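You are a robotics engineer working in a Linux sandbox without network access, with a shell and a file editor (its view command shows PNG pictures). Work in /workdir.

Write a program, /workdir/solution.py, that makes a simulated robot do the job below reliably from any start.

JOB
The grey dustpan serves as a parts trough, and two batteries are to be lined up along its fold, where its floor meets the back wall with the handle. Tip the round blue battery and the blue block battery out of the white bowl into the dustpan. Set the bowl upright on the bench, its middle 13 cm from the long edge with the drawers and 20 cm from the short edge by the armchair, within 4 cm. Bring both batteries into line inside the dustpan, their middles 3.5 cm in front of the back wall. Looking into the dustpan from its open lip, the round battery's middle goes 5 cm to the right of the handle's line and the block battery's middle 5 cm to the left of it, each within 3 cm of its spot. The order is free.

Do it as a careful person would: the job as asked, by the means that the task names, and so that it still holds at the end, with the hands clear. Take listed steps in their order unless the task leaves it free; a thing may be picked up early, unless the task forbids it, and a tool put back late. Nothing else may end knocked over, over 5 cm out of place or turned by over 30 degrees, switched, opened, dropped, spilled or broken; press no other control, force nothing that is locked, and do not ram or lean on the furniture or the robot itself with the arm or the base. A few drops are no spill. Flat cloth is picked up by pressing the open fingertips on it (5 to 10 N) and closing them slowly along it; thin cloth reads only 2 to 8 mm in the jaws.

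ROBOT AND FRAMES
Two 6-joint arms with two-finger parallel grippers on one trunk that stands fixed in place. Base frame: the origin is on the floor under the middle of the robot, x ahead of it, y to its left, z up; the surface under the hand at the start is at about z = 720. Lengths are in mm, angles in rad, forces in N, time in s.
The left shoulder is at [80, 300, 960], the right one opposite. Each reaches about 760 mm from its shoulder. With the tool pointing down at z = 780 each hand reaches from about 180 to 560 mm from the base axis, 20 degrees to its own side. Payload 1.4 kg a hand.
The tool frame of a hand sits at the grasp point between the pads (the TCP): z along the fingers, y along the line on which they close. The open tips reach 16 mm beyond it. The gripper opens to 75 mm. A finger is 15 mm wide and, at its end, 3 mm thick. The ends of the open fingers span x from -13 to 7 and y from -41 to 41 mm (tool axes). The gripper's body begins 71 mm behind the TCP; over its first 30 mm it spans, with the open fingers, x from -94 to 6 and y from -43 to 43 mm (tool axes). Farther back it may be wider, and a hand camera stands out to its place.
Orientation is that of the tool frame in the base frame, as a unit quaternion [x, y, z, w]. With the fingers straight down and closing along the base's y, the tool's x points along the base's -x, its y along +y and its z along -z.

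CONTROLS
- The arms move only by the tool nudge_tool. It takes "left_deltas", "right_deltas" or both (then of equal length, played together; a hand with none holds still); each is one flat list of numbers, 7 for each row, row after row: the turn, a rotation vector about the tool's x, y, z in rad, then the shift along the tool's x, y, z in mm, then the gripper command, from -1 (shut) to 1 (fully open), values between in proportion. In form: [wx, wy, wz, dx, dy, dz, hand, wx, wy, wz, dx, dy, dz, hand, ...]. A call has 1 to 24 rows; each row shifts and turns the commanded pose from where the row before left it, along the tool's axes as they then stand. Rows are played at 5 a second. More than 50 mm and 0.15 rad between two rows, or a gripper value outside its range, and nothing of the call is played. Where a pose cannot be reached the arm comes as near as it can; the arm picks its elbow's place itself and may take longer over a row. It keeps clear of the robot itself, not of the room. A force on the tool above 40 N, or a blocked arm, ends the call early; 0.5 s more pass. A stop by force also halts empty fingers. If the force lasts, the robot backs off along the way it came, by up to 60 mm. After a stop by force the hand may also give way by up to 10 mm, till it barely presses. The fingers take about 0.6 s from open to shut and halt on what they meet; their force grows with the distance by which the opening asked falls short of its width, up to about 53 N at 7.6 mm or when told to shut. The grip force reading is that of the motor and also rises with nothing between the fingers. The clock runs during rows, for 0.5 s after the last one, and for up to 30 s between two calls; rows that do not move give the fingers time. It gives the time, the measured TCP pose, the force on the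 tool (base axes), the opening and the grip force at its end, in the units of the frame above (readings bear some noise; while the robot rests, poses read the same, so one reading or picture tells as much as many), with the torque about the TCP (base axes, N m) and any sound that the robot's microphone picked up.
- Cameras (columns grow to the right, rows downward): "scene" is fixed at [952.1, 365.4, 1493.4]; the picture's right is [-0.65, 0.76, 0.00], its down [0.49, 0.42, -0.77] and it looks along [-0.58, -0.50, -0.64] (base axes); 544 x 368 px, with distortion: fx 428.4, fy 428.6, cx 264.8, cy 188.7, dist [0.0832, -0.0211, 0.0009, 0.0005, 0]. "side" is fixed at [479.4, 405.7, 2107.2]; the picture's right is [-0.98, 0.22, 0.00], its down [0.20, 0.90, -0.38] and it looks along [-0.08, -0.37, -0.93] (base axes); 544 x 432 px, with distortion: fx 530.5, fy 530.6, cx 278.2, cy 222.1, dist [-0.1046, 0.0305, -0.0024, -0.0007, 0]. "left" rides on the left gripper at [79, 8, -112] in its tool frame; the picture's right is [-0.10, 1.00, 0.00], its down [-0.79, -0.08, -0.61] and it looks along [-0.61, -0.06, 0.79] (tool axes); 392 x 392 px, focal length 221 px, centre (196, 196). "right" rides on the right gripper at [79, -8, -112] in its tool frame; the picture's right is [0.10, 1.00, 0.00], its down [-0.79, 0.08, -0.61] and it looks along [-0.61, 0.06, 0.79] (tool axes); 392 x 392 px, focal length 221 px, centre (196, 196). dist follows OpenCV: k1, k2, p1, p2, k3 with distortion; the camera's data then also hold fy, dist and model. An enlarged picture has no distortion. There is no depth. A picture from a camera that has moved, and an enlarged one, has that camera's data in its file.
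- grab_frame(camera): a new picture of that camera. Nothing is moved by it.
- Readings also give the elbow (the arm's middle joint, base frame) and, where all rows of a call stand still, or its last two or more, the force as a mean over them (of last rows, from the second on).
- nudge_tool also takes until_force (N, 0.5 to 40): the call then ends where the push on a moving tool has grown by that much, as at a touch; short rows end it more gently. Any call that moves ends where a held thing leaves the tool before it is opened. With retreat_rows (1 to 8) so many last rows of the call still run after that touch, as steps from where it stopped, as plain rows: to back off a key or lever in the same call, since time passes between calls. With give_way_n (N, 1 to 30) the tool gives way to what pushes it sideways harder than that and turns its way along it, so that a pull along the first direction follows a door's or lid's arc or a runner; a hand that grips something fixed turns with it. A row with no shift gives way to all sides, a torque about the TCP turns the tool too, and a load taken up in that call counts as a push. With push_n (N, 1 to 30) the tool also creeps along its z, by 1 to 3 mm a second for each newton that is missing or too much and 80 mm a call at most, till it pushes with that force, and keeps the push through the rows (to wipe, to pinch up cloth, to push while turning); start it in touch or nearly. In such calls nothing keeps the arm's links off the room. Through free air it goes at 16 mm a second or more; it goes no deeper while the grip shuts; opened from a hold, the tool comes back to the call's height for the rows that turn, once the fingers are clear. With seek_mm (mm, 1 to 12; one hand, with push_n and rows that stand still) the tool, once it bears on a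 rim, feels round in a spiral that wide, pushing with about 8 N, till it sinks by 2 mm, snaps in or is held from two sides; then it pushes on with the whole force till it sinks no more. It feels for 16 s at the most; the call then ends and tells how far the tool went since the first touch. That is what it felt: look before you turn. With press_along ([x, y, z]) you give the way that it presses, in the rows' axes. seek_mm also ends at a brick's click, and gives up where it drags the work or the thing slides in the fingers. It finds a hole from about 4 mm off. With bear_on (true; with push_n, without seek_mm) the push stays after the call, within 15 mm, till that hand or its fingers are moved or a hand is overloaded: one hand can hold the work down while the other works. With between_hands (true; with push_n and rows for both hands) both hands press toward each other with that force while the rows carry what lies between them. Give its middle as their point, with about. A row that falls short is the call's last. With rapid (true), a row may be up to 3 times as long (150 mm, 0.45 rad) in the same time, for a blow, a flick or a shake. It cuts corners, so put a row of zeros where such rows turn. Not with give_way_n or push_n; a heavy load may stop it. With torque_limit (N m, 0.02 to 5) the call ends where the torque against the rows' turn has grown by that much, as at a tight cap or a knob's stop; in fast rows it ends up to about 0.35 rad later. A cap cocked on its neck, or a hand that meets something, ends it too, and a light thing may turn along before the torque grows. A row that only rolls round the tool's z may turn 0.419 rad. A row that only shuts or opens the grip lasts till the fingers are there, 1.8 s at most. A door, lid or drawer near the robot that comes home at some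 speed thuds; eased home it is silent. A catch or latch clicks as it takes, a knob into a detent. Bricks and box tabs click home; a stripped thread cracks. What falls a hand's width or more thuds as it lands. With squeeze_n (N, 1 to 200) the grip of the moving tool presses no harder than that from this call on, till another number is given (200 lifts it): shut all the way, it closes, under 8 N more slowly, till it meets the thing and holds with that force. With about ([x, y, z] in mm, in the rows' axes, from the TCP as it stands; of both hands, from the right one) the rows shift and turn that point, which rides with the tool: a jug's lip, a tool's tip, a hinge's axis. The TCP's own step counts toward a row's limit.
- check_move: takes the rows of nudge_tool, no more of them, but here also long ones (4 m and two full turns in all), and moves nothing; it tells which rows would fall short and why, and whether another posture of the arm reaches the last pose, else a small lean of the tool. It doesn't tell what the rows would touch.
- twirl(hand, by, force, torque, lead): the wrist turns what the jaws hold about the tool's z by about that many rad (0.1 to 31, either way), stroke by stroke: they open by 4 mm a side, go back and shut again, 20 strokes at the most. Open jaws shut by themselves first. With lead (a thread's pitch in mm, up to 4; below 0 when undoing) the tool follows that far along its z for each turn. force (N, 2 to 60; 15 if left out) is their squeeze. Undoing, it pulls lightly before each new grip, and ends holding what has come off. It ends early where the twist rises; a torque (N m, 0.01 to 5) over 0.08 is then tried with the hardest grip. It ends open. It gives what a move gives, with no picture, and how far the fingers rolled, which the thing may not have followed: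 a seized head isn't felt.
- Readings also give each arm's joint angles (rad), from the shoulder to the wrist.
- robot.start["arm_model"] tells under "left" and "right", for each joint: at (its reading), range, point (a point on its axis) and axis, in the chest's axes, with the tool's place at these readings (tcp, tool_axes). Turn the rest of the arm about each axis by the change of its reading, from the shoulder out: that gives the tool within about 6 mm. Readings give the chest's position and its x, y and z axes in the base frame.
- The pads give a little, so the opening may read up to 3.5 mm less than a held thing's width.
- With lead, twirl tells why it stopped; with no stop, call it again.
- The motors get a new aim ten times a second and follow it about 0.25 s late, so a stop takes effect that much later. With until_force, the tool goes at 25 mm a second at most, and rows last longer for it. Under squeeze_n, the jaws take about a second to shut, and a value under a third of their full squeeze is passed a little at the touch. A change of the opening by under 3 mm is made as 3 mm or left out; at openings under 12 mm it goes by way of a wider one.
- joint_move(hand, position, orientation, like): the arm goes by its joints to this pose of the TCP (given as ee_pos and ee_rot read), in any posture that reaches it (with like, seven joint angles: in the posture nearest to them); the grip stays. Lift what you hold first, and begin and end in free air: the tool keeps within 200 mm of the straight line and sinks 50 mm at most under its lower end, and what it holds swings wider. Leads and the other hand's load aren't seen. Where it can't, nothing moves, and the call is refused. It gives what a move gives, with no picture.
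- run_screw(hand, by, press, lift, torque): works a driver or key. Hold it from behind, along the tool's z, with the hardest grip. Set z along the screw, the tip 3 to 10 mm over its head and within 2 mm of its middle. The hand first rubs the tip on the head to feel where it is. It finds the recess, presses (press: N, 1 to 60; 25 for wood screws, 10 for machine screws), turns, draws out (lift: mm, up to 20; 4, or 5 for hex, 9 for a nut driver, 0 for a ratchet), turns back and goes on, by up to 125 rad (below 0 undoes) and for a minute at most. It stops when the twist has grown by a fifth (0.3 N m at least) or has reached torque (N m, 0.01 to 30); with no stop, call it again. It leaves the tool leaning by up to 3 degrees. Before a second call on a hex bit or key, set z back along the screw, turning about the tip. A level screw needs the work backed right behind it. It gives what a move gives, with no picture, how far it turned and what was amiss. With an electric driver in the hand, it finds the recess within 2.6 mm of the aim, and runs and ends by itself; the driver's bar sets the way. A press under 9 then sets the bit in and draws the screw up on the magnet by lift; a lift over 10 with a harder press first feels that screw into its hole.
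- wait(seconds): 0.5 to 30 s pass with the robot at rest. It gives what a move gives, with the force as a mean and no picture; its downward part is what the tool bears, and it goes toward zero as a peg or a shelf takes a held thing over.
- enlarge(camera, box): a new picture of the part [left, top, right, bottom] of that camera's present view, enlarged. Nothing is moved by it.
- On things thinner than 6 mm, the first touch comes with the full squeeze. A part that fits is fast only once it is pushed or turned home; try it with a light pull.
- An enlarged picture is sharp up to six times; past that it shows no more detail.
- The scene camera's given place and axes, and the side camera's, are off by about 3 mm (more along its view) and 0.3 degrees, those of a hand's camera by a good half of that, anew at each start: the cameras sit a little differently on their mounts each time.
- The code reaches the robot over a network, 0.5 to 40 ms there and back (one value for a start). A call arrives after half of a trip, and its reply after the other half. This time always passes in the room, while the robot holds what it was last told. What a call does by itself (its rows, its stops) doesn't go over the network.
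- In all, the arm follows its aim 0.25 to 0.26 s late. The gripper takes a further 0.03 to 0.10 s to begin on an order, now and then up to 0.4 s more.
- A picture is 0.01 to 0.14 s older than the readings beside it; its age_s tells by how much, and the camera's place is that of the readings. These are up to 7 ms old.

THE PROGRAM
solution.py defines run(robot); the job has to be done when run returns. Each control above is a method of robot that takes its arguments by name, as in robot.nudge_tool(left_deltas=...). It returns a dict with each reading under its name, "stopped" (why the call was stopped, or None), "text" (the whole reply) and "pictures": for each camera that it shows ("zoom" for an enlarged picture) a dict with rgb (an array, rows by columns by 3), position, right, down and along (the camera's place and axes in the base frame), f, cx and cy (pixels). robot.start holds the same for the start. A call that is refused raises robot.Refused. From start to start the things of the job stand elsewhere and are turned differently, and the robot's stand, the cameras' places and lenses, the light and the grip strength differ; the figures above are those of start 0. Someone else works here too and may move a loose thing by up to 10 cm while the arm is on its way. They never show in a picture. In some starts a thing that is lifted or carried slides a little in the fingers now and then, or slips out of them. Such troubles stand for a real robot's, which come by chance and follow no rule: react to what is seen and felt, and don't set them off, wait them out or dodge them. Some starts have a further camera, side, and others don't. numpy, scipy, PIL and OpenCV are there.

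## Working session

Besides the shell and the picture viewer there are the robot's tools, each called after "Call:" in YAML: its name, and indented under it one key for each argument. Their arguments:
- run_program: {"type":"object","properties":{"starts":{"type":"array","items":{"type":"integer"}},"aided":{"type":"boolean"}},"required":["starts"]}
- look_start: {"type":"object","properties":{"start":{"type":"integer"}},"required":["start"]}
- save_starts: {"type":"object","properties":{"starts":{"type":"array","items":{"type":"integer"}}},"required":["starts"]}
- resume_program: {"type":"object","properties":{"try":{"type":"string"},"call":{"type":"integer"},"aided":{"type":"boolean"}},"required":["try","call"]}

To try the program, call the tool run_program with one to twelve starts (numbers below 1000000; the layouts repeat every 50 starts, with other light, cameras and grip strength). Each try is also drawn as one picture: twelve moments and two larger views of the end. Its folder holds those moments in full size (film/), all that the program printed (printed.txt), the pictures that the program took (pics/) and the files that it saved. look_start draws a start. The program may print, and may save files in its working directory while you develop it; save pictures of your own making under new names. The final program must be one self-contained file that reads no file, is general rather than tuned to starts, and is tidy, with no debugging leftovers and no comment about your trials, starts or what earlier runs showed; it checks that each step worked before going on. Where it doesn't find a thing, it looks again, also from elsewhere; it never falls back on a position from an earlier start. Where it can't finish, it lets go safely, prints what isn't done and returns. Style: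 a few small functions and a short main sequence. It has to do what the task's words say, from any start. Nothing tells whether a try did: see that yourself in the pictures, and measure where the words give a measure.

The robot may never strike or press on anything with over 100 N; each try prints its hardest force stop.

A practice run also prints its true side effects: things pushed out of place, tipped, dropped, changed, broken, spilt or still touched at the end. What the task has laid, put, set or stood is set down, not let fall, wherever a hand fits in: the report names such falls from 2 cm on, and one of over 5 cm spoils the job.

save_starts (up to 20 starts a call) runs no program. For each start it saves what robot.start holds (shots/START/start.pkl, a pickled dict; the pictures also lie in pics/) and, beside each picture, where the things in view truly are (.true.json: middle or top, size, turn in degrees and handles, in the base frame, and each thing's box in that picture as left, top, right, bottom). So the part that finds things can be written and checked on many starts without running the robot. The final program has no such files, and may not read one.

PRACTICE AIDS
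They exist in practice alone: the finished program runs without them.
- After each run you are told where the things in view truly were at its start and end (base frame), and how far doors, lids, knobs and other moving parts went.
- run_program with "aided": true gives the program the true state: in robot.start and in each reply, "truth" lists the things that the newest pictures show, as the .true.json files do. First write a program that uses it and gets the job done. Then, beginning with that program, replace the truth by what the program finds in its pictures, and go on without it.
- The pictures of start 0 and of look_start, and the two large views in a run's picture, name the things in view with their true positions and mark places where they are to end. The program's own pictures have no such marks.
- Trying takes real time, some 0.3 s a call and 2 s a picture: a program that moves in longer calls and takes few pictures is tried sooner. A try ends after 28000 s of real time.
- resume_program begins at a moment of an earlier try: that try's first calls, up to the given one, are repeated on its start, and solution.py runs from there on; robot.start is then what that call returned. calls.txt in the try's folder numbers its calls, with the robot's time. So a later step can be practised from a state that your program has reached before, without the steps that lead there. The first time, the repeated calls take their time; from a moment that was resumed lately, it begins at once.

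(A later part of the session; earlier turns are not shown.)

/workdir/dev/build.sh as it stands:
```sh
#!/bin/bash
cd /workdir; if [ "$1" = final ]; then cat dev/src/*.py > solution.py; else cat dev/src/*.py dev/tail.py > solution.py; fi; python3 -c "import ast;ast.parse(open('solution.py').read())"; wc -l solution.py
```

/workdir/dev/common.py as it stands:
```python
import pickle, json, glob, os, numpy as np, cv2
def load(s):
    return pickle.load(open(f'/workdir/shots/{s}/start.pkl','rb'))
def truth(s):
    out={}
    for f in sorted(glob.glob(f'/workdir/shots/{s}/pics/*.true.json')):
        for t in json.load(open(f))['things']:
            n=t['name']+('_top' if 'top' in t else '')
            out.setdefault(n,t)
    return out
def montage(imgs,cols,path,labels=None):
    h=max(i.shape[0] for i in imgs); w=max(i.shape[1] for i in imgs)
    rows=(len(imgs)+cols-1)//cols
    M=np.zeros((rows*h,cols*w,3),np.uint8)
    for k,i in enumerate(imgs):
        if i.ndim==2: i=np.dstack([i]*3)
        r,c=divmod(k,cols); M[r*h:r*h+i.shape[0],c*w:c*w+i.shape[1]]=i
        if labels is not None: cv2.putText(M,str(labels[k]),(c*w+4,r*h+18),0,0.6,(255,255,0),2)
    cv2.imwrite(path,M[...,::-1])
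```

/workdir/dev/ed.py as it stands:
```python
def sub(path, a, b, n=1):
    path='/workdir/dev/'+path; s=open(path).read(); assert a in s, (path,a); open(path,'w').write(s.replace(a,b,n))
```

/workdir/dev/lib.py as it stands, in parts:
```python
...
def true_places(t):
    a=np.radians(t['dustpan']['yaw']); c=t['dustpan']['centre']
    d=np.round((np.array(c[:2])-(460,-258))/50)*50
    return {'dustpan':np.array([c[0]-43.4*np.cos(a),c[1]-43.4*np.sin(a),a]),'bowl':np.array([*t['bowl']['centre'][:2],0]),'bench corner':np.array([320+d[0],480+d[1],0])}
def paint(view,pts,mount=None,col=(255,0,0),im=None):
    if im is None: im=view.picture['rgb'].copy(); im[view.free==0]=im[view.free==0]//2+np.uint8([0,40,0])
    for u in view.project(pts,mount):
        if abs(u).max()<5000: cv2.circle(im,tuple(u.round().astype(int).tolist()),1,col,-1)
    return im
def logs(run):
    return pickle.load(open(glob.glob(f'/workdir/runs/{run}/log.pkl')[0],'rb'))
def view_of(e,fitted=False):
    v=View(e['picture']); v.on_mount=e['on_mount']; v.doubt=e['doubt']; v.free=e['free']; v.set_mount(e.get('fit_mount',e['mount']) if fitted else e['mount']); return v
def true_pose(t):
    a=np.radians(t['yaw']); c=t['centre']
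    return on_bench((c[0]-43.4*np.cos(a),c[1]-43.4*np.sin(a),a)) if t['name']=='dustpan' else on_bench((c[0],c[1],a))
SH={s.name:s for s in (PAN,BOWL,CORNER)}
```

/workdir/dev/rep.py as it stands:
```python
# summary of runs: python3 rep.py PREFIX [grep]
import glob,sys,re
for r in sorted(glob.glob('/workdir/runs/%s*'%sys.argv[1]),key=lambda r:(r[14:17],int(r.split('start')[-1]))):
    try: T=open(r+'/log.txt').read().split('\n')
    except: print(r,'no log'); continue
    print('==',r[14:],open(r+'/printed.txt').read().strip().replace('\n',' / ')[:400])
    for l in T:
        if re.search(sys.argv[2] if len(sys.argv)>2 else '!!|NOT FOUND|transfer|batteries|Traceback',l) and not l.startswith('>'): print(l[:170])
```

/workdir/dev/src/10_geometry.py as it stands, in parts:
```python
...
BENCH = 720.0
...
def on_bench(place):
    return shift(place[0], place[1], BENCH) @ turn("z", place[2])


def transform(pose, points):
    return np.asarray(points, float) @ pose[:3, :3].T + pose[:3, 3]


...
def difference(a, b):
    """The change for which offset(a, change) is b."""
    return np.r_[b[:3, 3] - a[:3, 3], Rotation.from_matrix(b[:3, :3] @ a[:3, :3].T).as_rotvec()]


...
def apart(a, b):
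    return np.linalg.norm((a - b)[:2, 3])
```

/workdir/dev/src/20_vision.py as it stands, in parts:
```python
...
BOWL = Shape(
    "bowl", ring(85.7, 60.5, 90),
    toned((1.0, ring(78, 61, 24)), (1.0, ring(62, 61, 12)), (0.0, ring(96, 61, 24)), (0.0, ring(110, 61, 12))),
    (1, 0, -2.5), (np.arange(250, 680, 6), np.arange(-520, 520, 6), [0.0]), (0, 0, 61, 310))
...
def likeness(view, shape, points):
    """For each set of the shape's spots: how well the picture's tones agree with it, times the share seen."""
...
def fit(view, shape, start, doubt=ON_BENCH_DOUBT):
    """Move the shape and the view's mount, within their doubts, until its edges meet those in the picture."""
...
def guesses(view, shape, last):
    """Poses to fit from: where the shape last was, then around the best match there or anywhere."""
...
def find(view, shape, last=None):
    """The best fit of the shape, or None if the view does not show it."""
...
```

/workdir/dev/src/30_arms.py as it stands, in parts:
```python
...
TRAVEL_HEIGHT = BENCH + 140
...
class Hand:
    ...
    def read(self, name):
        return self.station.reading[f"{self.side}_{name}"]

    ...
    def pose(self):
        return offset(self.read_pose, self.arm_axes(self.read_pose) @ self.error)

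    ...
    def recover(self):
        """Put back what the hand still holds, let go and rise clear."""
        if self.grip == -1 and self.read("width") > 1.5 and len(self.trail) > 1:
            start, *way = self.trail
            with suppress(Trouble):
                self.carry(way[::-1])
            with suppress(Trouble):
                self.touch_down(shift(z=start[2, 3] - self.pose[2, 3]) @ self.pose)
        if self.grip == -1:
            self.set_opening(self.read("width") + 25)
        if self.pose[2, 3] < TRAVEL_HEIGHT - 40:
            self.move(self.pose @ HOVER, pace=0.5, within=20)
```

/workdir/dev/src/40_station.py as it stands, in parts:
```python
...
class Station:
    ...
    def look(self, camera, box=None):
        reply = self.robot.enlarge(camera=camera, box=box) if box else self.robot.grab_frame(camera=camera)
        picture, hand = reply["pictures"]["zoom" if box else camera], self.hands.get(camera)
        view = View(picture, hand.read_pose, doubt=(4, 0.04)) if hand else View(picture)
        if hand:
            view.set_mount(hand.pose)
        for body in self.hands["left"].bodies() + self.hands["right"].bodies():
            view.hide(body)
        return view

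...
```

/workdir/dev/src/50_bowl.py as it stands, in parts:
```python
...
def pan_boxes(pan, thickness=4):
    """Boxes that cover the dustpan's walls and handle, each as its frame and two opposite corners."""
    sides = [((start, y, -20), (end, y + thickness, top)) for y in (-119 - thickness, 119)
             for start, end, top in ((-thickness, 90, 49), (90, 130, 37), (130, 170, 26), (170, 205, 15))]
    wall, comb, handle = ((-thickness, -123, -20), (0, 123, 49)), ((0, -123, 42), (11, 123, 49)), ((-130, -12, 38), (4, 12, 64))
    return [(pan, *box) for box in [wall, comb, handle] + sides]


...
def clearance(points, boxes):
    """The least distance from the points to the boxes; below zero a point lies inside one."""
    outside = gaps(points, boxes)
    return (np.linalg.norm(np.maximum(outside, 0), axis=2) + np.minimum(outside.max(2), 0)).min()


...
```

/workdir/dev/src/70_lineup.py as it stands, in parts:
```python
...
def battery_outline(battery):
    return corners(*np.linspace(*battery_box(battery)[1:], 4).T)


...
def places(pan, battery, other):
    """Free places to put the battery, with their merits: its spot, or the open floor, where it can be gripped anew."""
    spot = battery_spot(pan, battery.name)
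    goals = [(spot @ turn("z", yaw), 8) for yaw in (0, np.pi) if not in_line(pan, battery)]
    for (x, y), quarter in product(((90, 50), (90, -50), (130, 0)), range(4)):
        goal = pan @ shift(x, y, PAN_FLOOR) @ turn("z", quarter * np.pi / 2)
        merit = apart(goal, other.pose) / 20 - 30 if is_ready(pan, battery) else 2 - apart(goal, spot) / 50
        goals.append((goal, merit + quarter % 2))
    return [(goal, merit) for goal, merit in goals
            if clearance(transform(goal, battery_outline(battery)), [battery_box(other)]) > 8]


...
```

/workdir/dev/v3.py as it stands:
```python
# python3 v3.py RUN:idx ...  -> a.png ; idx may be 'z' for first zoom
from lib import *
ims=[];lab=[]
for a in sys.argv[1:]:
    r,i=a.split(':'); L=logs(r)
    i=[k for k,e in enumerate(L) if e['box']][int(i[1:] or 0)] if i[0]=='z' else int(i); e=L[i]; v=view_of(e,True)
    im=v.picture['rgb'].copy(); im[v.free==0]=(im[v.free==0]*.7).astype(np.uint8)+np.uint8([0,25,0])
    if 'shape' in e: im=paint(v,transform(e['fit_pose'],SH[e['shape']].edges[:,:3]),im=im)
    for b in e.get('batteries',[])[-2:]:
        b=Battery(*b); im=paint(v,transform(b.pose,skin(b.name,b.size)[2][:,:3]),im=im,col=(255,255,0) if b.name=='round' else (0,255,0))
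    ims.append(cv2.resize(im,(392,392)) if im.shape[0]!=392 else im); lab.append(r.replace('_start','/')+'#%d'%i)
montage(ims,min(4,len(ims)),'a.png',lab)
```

```bash
cd /workdir/dev; python3 rep.py 022 '!!|NOT FOUND|transfer|Traceback|watch none|cpu' | cut -c1-110; grep -B12 -A3 '!! glide' ../runs/022_start13/log.txt | cut -c1-150
```

```text
== 022_start13 put_bowl_away: the bowl is no longer where it was / line_up: the right arm does not reach / Don
   transfer block w 48 o 68 room 7.0 merit 18.0 lean 0.00 -> (35,-50|89) n 5 h 11
   transfer round w 0 o 7 room 4.0 merit -1.7 lean 0.50 -> (46,58|-120) n 1 DRAG
   transfer round w 0 o 7 room 4.0 merit -2.3 lean 0.55 -> (44,56|-121) n 1 DRAG
  !! glide the right arm does not reach
   transfer round w 50 o 61 room 3.0 merit 3.7 lean 0.55 -> (90,50|-90) n 7 h 10
   transfer round w 50 o 70 room 7.0 merit 18.0 lean 0.00 -> (35,50|-90) n 5 h 11
cpu 15.585011685
== 022_start17 Done.
   spot bowl NOT FOUND
   transfer block w 26 o 46 room 7.0 merit 11.9 lean 0.00 -> (90,-50|-90) n 16 h 11
   transfer round w 50 o 70 room 3.1 merit 12.0 lean 0.30 -> (35,50|-90) n 7 h 11
   transfer block w 48 o 68 room 7.0 merit 18.0 lean 0.00 -> (35,-50|-90) n 6 h 11
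cpu 13.731043446000001
== 022_start25 Done.
   transfer block w 48 o 68 room 7.0 merit 18.0 lean 0.00 -> (35,-50|-90) n 4 h 11
   transfer round w 50 o 70 room 7.0 merit 18.0 lean 0.00 -> (35,50|-90) n 16 h 11
cpu 11.268721997
== 022_start26 Done.
   transfer block w 48 o 68 room 7.0 merit 11.0 lean 0.30 -> (90,-50|89) n 8 h 25
   transfer round w 50 o 70 room 7.0 merit 18.0 lean 0.00 -> (35,50|89) n 7 h 11
   transfer block w 48 o 68 room 7.0 merit 17.1 lean 0.30 -> (35,-50|-90) n 5 h 11
cpu 16.550223032
== 022_start27 Done.
   transfer round w 50 o 70 room 7.0 merit 18.0 lean 0.00 -> (35,50|-90) n 28 h 36
   transfer block w 48 o 68 room 7.0 merit 18.0 lean 0.00 -> (35,-50|89) n 14 h 11
cpu 12.459819707
== 022_start32 Done.
   transfer round w 50 o 70 room 7.0 merit 17.1 lean 0.30 -> (35,50|-90) n 6 h 11
   transfer block w 26 o 37 room 6.9 merit 9.5 lean 0.30 -> (90,-50|-90) n 17 h 11
   transfer block w 48 o 68 room 7.0 merit 18.0 lean 0.00 -> (35,-50|89) n 5 h 11
cpu 11.782331229999999
== 022_start33 Done.
   transfer block w 48 o 68 room 7.0 merit 15.9 lean 0.30 -> (35,-50|-90) n 9 h 11
   transfer round w 14 o 25 room 4.8 merit 3.5 lean 0.42 -> (90,50|0) n 11 h 13
   transfer round w 50 o 70 room 7.0 merit 18.0 lean 0.00 -> (35,50|-90) n 15 h 11
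cpu 11.95556881
== 022_start37 Done.
   transfer block w 48 o 68 room 6.5 merit 17.5 lean 0.00 -> (35,-50|-90) n 7 h 11
   transfer round w 50 o 70 room 7.0 merit 18.0 lean 0.00 -> (35,50|89) n 23 h 11
cpu 11.432887167
      r t=248.2 [ 450. -267.  757.] err [ 1.  1. -0.] [ 0. -0.  0.] lag [2. 4. 5.] F [-1.  1.  2.] w 6.1 m 0.51
      r t=249.1 [ 450. -268.  755.] err [-0.  1. -0.] [ 0.  0. -0.] lag [1. 5. 4.] F [-1.  1.  2.] w 6.1 m 0.52
      r t=250.0 [ 450. -270.  752.] err [ 0. -0.  0.] [ 0. -0. -0.] lag [1. 4. 4.] F [ 1. -0.  2.] w 6.1 m 0.53
      r t=251.0 [ 449. -272.  749.] err [ 0. -0.  0.] [ 0.  0. -0.] lag [2. 4. 5.] F [0. 1. 1.] w 6.1 m 0.54
      r t=251.9 [ 449. -273.  747.] err [-0. -2.  0.] [-1.  0.  0.] lag [2. 3. 5.] F [1. 0. 2.] w 6.5 m 0.55
      r t=252.8 [ 449. -276.  744.] err [0. 0. 3.] [-0.  0.  0.] lag [2. 3. 8.] F [-1. -0.  3.] w 6.5 m 0.55
      r t=253.8 [ 448. -276.  744.] err [0. 0. 2.] [-0. -0.  0.] lag [ 2.  3. 10.] F [2. 1. 4.] w 6.5 m 0.56
      r t=254.7 [ 449. -273.  751.] err [-1. -2. -4.] [0. 0. 0.] lag [1. 1. 6.] F [1. 1. 1.] w 6.5 m 0.55
   touched [-1. -4. -2.]
      r t=258.4 [ 404. -250.  743.] err [ 5. -4. -5.] [-1. -0.  1.] lag [ 6. -3.  2.] F [3. 0. 0.] w 6.1 m 0.43
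      r t=259.6 [ 404. -250.  739.] err [-3. -1.  0.] [-0.  0.  0.] lag [ 4. -4.  2.] F [ 5.  1. -0.] w 6.1 m 0.43
      r t=261.1 [ 417. -222.  789.] err [-4.  2. -3.] [ 1.  1. -1.] lag [-1. -2. -1.] F [-3. -2. -0.] w 6.1 m 0.21
  !! glide the right arm does not reach
> line_up
      open 75 -> 74.9
      r t=268.9 [ 454. -223.  909.] err [-10.  -3.  -1.] [-2.  5. -0.] lag [-10.  -3.  -1.] F [ 0. -1. -1.] w 74.9 m 0.30
```

```bash
cd /workdir/dev; sed -n '/> line_up/,$p' ../runs/022_start13/log.txt | grep -v '^      [lr] t\|^#\|spot' | cut -c1-130 | head -32; python3 - <<'E'
from lib import *
L=logs('022_start13'); z=[i for i,e in enumerate(L) if e['box']]; print(z)
E
grep -n -B3 -A2 'NOT FOUND' ../runs/022_start17/log.txt | cut -c1-150; grep -c . ../runs/022_start26/log.txt; grep '^>' ../runs/022_start26/log.txt | tr '\n' ' '
```

```text
> line_up
   batteries block 18 (52,-53|79) s=1291 round 14 (19,8|-100) s=347 true aa[16 10 10] bl[ 51 -49  12]
   transfer block w 48 o 68 room 7.0 merit 18.0 lean 0.00 -> (35,-50|89) n 5 h 11
> reach_battery
      open 68 -> 68.0
   seen block (48,-51|77) s=1419 true aa[16 10 10] bl[ 51 -49  12]
   touched [-1. -0.  1.]
      open 0 -> 47.5
   carried
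   touched [0. 0. 3.]
      open 60 -> 60.4
> line_up
      open 75 -> 74.5
   batteries block 18 (38,-51|-89) s=1275 round 14 (18,10|-100) s=354 true aa[16 10 10] bl[ 36 -48  12]
   transfer round w 0 o 7 room 4.0 merit -1.7 lean 0.50 -> (46,58|-120) n 1 DRAG
> reach_battery
      open 7 -> 7.2
   seen round (15,12|-102) s=357 true aa[16 10 10] bl[ 36 -48  12]
   touched [ 1. -1.  0.]
> line_up
      open 75 -> 74.9
   batteries block 18 (36,-52|-89) s=1284 round 14 (15,9|-101) s=370 true aa[15  9 10] bl[ 36 -48  12]
   transfer round w 0 o 7 room 4.0 merit -2.3 lean 0.55 -> (44,56|-121) n 1 DRAG
> reach_battery
      open 7 -> 6.1
   seen round (13,8|-100) s=419 true aa[15  9 10] bl[ 36 -48  12]
   touched [-1. -4. -2.]
  !! glide the right arm does not reach
> line_up
      open 75 -> 74.9
   batteries block 18 (35,-52|-90) s=1283 round 14 (12,19|-97) s=292 true aa[12 20 10] bl[ 36 -48  12]
   transfer round w 50 o 61 room 3.0 merit 3.7 lean 0.55 -> (90,50|-90) n 7 h 10
[5, 12, 21, 23, 25, 27, 29, 31, 33, 35, 37, 39, 41]
14-   spot dustpan [ 460. -238.] 89.8 err [-0. 13.] [0.87 0.6  4.81] err [ 0.  0. -0.] [-0.9  2.9  0.1]
15-      r t=16.4 [356. 122. 948.] err [-0. -1. -9.] [-1.  1.  1.] lag [ 0. -2. -7.] F [-2. -4. -3.] w 74.9 m 0.72
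16-#4 look right  t=-1 bow(399,196,751|86,0) dus(460,-208,752|90,0) aa (379,198,732|86,0) blo(414,195,749|86,0)
17:   spot bowl NOT FOUND
18-#5 look scene  t=-1 bow(399,196,751|86,0) dus(460,-208,752|90,0) aa (379,198,732|86,0) blo(414,195,749|86,0)
19-   spot bowl [403. 197.] 0.0 err [4. 1.] [0.95 0.91 6.18]
356
> survey > tip_batteries > grip_bowl > watch_pan > watch_pan > watch_pan > set_bowl_down > tip_batteries > put_bowl_away > grip_bowl > set_bowl_down > put_bowl_away > grip_bowl > set_bowl_down > put_bowl_away > line_up > reach_battery > line_up > reach_battery > line_up > reach_battery > line_up > put_bowl_away 
```

```bash
cd /workdir/dev; python3 - <<'E'
from ed import sub
sub('src/30_arms.py','if self.pose[2, 3] < TRAVEL_HEIGHT - 40:','if self.pose[2, 3] < BENCH + 58:')
sub('src/70_lineup.py','''    return [(goal, merit) for goal, merit in goals
''','''    cornered = clearance(transform(battery.pose, battery_outline(battery)), pan_boxes(pan)) < 12
    return [(goal, merit + 12 * cornered) for goal, merit in goals
''')
E
cat t13.py; python3 v3.py 022_start17:3 022_start17:4 022_start17:6 022_start13:26;  sed -n '/> put_bowl_away/,/> line_up/p' ../runs/022_start26/log.txt | grep  'spot\|touched\|^#' | cut -c1-100 | head -24
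```

```text
# refit all logged views in which the shape was not found
from lib import *
import re
for r in sorted(glob.glob('/workdir/runs/01[12]*')):
    T=open(r+'/log.txt').read().split('\n'); L=None; n=0
    for i,l in enumerate(T):
        if 'NOT FOUND' in l:
            n+=1
            if n>3: break
            k=int(re.match(r'#(\d+)',[x for x in T[:i] if x.startswith('#')][-1]).group(1)); L=L or logs(r.split('/')[-1]); e=L[k]; v=view_of(e)
            name=l.split('spot ')[1].split(' NOT')[0]; sh=SH[name]; last=e['known'].get(name)
            if last is None: print(r[14:],k,name,'no last'); continue
            f=fit(v,sh,last); g=find(v,sh,last)
            print(r[14:],k,name,np.round(f[2:],2),(f.pose-true_pose(e['truth'][name]))[:2,3].round(),'find',g and np.round(g[2:],2))
#13 look left  t=-1 bow(514,25,751|17,0) dus(510,-258,752|90,0) aa (495,-229,731|-26,175) blo(472,-2
   spot bench corner [374. 474.] 1.3 err  [ 0.93  0.79 12.28] err [-0. -0. -0.] [-0.   0.5  0.1]
#14 look scene  t=-1 bow(514,25,751|17,0) dus(510,-258,752|90,0) aa (495,-229,731|-26,175) blo(472,-
   spot bowl [516.  28.] 0.0 err [2. 3.] [0.93 0.87 5.82]
#15 look left  t=-1 bow(514,25,751|17,0) dus(510,-258,752|90,0) aa (495,-229,731|-26,175) blo(472,-2
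   spot bowl [513.  25.] 0.0 err [-1. -0.] [0.93 0.71 4.69] err [ 0.  0. -2.] [3.1 2.4 0.2]
#16 look left  t=-1 bow(514,25,751|17,0) dus(510,-258,752|90,0) aa (495,-229,731|-26,175) blo(472,-2
   spot bowl [513.  20.] 0.0 err [-1. -5.] [0.88 0.65 5.84] err [-0.  0. -4.] [3.4 2.5 0.2]
   touched [5. 1. 3.]
#17 look left  t=-1 bow(508,272,751|16,0) dus(510,-258,752|90,0) aa (495,-229,731|-26,175) blo(472,-
   spot bench corner [368. 491.] 0.7 err  [ 0.94  0.78 13.04] err [ 0. -0. -4.] [2.9 2.  0.3]
#18 look left  t=-1 bow(508,272,751|16,0) dus(510,-258,752|90,0) aa (495,-229,731|-26,175) blo(472,-
   spot bowl [511. 272.] 0.0 err [3. 0.] [0.92 0.56 4.77] err [-0. -0. -0.] [2.5 1.6 0.5]
#19 look left  t=-1 bow(508,272,751|16,0) dus(510,-258,752|90,0) aa (495,-229,731|-26,175) blo(472,-
   spot bowl [511. 271.] 0.0 err [ 3. -1.] [0.88 0.62 5.74] err [-0. -0. -4.] [3.  1.4 0.5]
   touched [ 5. -0.  2.]
#20 look left  t=-1 bow(504,285,751|15,0) dus(510,-258,752|90,0) aa (495,-229,731|-26,175) blo(472,-
   spot bench corner [368. 490.] 0.9 err  [ 0.93  0.78 12.42] err [ 0. -0. -4.] [2.8 2.  0.5]
#35 look left  t=-1 bow(504,285,751|15,0) dus(510,-258,752|90,0) aa (457,-266,730|0,167) blo(559,-26
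   spot bench corner [368. 490.] 0.9 err  [ 0.93  0.78 12.42] err [ 0. -0. -4.] [2.8 1.9 0.5]
```

View /workdir/dev/a.png

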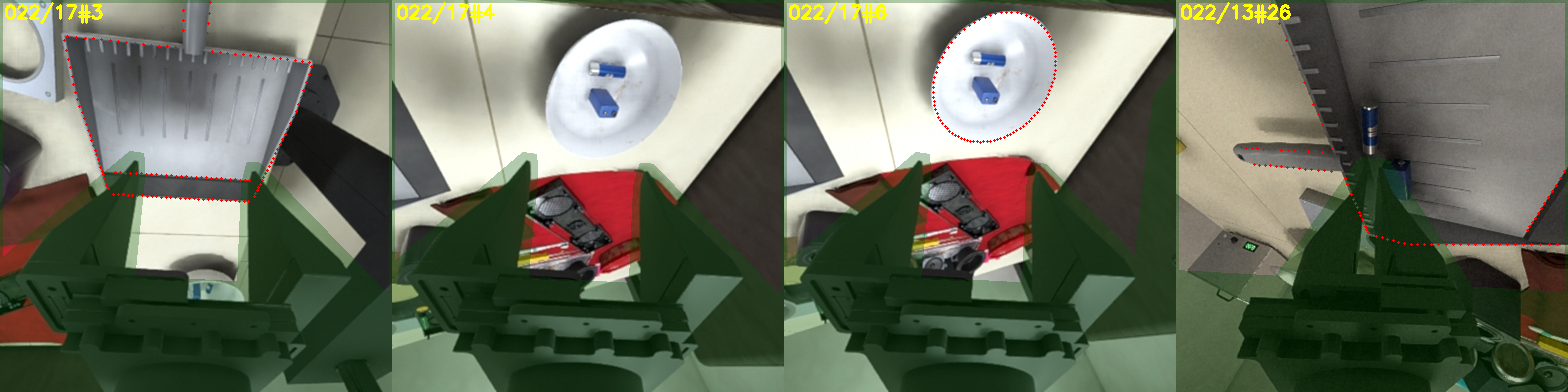

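```bash
cd /workdir/dev; sed -i "s#runs/01\[12\]\*#runs/'+sys.argv[1]+'*#" t13.py; python3 t13.py 022; cat > t21.py <<'E'
# likeness of true bowl fits under several tones, over all logged hand and fixed views
from lib import *
tones=[(1,0,-2.5),(1,0,-5),(.5,0,-4),(.3,0,-4),(0,0,-4)]; R=[]
for r in sorted(glob.glob('/workdir/runs/0[12][12]*/log.pkl')):
    for k,e in enumerate(pickle.load(open(r,'rb'))):
        if e['box'] or 'bowl' not in e['truth'] or abs(e['truth']['bowl']['centre'][2]-751)>2 or e.get('shape','bowl')!='bowl' or e['tag']=='watch_pan': continue
        v=view_of(e); t=on_bench((*e['truth']['bowl']['centre'][:2],0)); f=fit(v,BOWL,t)
        if f.matched<.7: continue
        sp=transform(v.mount@np.linalg.inv(f.mount)@f.pose,BOWL.spots[:,:3])[None]
        R.append([likeness(v,BOWL._replace(tone=x),sp)[0] for x in tones])
R=np.array(R); print(len(R)); print(np.sort(R,0)[:8]); print(np.median(R,0))
E
python3 t21.py
```

```text
022_start17 4 bowl [0.25 0.24 5.74] [11.  4.] find None
167
[[0.36 0.36 0.35 0.34 0.26]
 [0.45 0.52 0.5  0.46 0.32]
 [0.47 0.52 0.53 0.48 0.32]
 [0.53 0.54 0.53 0.48 0.34]
 [0.54 0.55 0.54 0.5  0.39]
 [0.54 0.56 0.54 0.51 0.43]
 [0.54 0.57 0.54 0.51 0.44]
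 [0.55 0.57 0.55 0.52 0.44]]
[0.71 0.76 0.77 0.78 0.78]
```

```bash
cd /workdir/dev; python3 - <<'E'
from lib import *
from PIL import Image
e=logs('022_start17')[4]; v=view_of(e); ims=[]
for k,g in enumerate(guesses(v,BOWL,e['known']['bowl'])):
    f=fit(v,BOWL,g); print(g[:2,3].round(),f.pose[:2,3].round(),np.round(f[2:],2),difference(v.mount,f.mount)*[1,1,1,57,57,57])
    if k in (0,1,2): ims.append(cv2.resize(paint(v,transform(f.pose,BOWL.edges[:,:3]),f.mount)[:200,120:320],(500,500),interpolation=cv2.INTER_CUBIC))
Image.fromarray(np.hstack(ims)).save('a.png')
E
```

```text
[403. 196.] [410. 200.] [0.25 0.24 5.74] [-0.11 -0.07  1.74  1.49 -0.43  0.03]
[395. 228.] [395. 208.] [0.6  0.72 5.56] [ 0.01  0.37 -4.68 -4.67  0.97  0.7 ]
[395. 210.] [395. 212.] [0.28 0.7  6.82] [ 0.02 -0.02 -5.05 -3.46  1.55 -1.29]
[395. 246.] [386. 219.] [0.61 0.71 5.71] [ 0.16  0.48 -3.71 -2.76  3.49 -0.03]
[377. 228.] [380. 230.] [0.28 0.1  6.38] [-0.05 -0.02 -0.47 -0.3  -1.45  0.02]
[377. 210.] [384. 214.] [ 0.4  -0.03  5.81] [-0.11 -0.06  0.57  2.14 -1.07  0.05]
[377. 246.] [383. 237.] [0.2  0.22 6.53] [-0.1   0.17 -1.2  -0.82  0.59  0.09]
[413. 228.] [418. 229.] [0.46 0.53 6.04] [-0.08 -0.01 -3.19 -1.62 -1.88  0.05]
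[413. 210.] [397. 207.] [0.59 0.72 6.16] [ 0.29  0.06 -5.32 -4.51  0.94 -0.87]
[413. 246.] [408. 247.] [0.44 0.51 6.59] [ 0.1  -0.01 -2.12  0.97  0.65 -0.07]
```

View /workdir/dev/a.png

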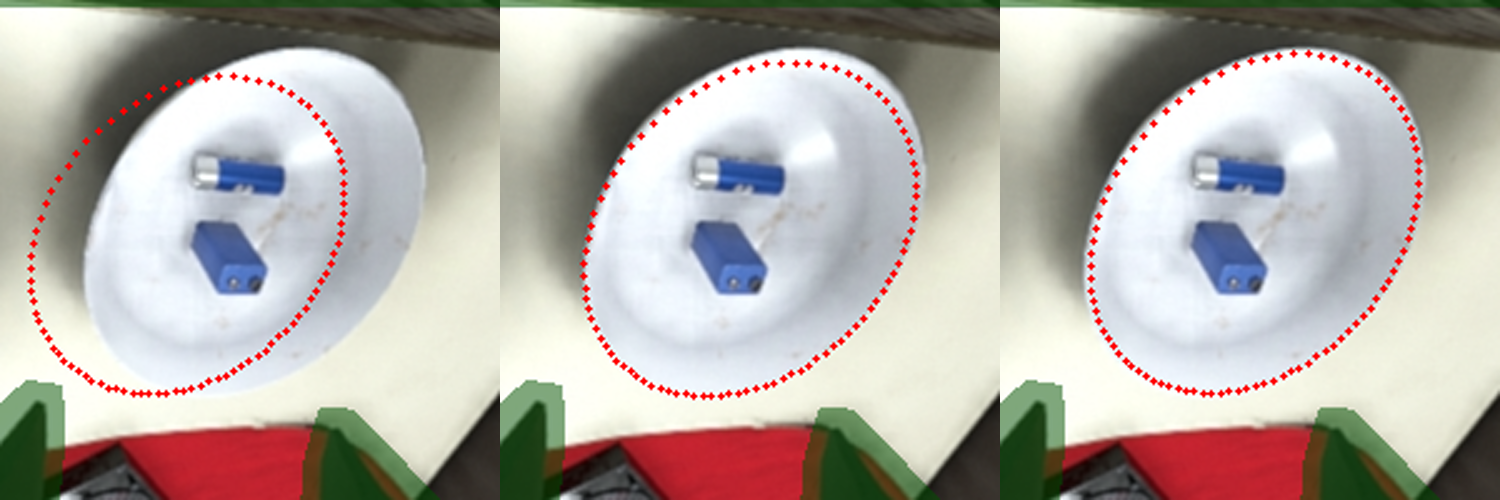

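```bash
cd /workdir/dev; cat > t22.py <<'E'
# hand-camera fits under several priors
from lib import *
import re
D=[(4,.04),(7,.04),(7,.055),(10,.055)]; R={}
for r in sorted(glob.glob('/workdir/runs/022*/log.pkl')):
    for k,e in enumerate(pickle.load(open(r,'rb'))):
        if e['box'] or e['camera'] not in('left','right'): continue
        name=e.get('shape','bowl')
        if name not in e['truth'] or name not in e['known']: continue
        v=view_of(e); o=[]
        for d in D:
            v.doubt=np.repeat(d,3); f=find(v,SH[name],e['known'][name])
            o.append((f.matched,apart(f.pose,true_pose(e['truth'][name])),abs(difference(v.mount,f.mount)[2])) if f else (0,np.nan,np.nan))
        R.setdefault((name,e['tag']),[]).append(o)
for k,v in R.items():
    v=np.array(v); print(k,len(v),'min matched',v[...,0].min(0),'mean',v[...,0].mean(0),'err',np.nanmean(v[...,1],0),np.nanmax(v[...,1],0),'dz',np.nanmax(v[...,2],0))
E
python3 t22.py
```

```text
('dustpan', 'tip_batteries') 16 min matched [0.86 0.86 0.86 0.86] mean [0.91 0.91 0.91 0.91] err [5.57 5.48 6.77 6.53] [13.15 13.21 26.63 23.64] dz [ 9.32  9.43  9.43 10.7 ]
('bowl', 'tip_batteries') 17 min matched [0.   0.85 0.86 0.86] mean [0.85 0.92 0.92 0.92] err [6.94 7.65 7.65 7.64] [13.21 16.63 16.58 17.29] dz [ 8.15 15.39 14.79 15.92]
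('bowl', 'grip_bowl') 19 min matched [0.75 0.85 0.85 0.85] mean [0.87 0.88 0.88 0.88] err [10.42  9.41  9.37  9.21] [24.39 22.27 22.56 22.91] dz [ 6.47 12.48 12.49 15.87]
('bowl', 'put_bowl_away') 11 min matched [0.84 0.84 0.84 0.84] mean [0.91 0.91 0.91 0.91] err [5.05 4.88 4.93 4.79] [15.16 14.97 14.82 14.51] dz [4.27 4.64 4.72 4.79]
('dustpan', 'line_up') 31 min matched [0.82 0.82 0.82 0.82] mean [0.9  0.91 0.91 0.91] err [6.84 6.25 6.98 7.04] [26.26 11.66 27.42 26.96] dz [8.23 8.66 8.6  9.57]
('dustpan', 'reach_battery') 23 min matched [0.78 0.83 0.83 0.83] mean [0.88 0.89 0.89 0.89] err [5.54 5.57 5.51 5.56] [16.52 16.34 16.18 15.9 ] dz [6.   8.38 6.03 6.05]
```

```bash
cd /workdir/dev; sed -i 's/doubt=(4, 0.04))/doubt=(7, 0.04))/' src/40_station.py; ./build.sh; cat > score.py <<'E'
# final state by the last logged truth: python3 score.py PREFIX
from lib import *
for r in sorted(glob.glob('/workdir/runs/%s*/log.pkl'%sys.argv[1]),key=lambda r:int(r.split('/')[3].split('start')[1])):
    r=r.split('/')[3]; s=int(r.split('start')[1]); T={}
    for e in logs(r): T.update(e['truth'])
    t=truth(s%50); c=np.array(t['middle bench drawer']['centre'][:2])-(498,-295)+(320,490) if 'middle bench drawer' in t else true_places(t)['bench corner'][:2]+(0,10)
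    P=np.linalg.inv(true_pose(T['dustpan'])); txt=open('/workdir/runs/%s/log.txt'%r).read()
    print(s,'bowl',np.array(T['bowl']['centre'][:2])-c-(130,-200),'aa',(transform(P,T['aa battery']['centre'])[:2]-(35,50)).round(),'bl',(transform(P,T['block battery']['centre'])[:2]-(35,-50)).round(),
      'pan',round(apart(true_pose(T['dustpan']),true_pose(t['dustpan']))),'grips',txt.count('> grip_bowl'),'moves',txt.count('transfer'),'drags',txt.count('DRAG'),'nf',txt.count('NOT FOUND'),'!!',txt.count('!!'))
E
```

```text
1170 solution.py
```

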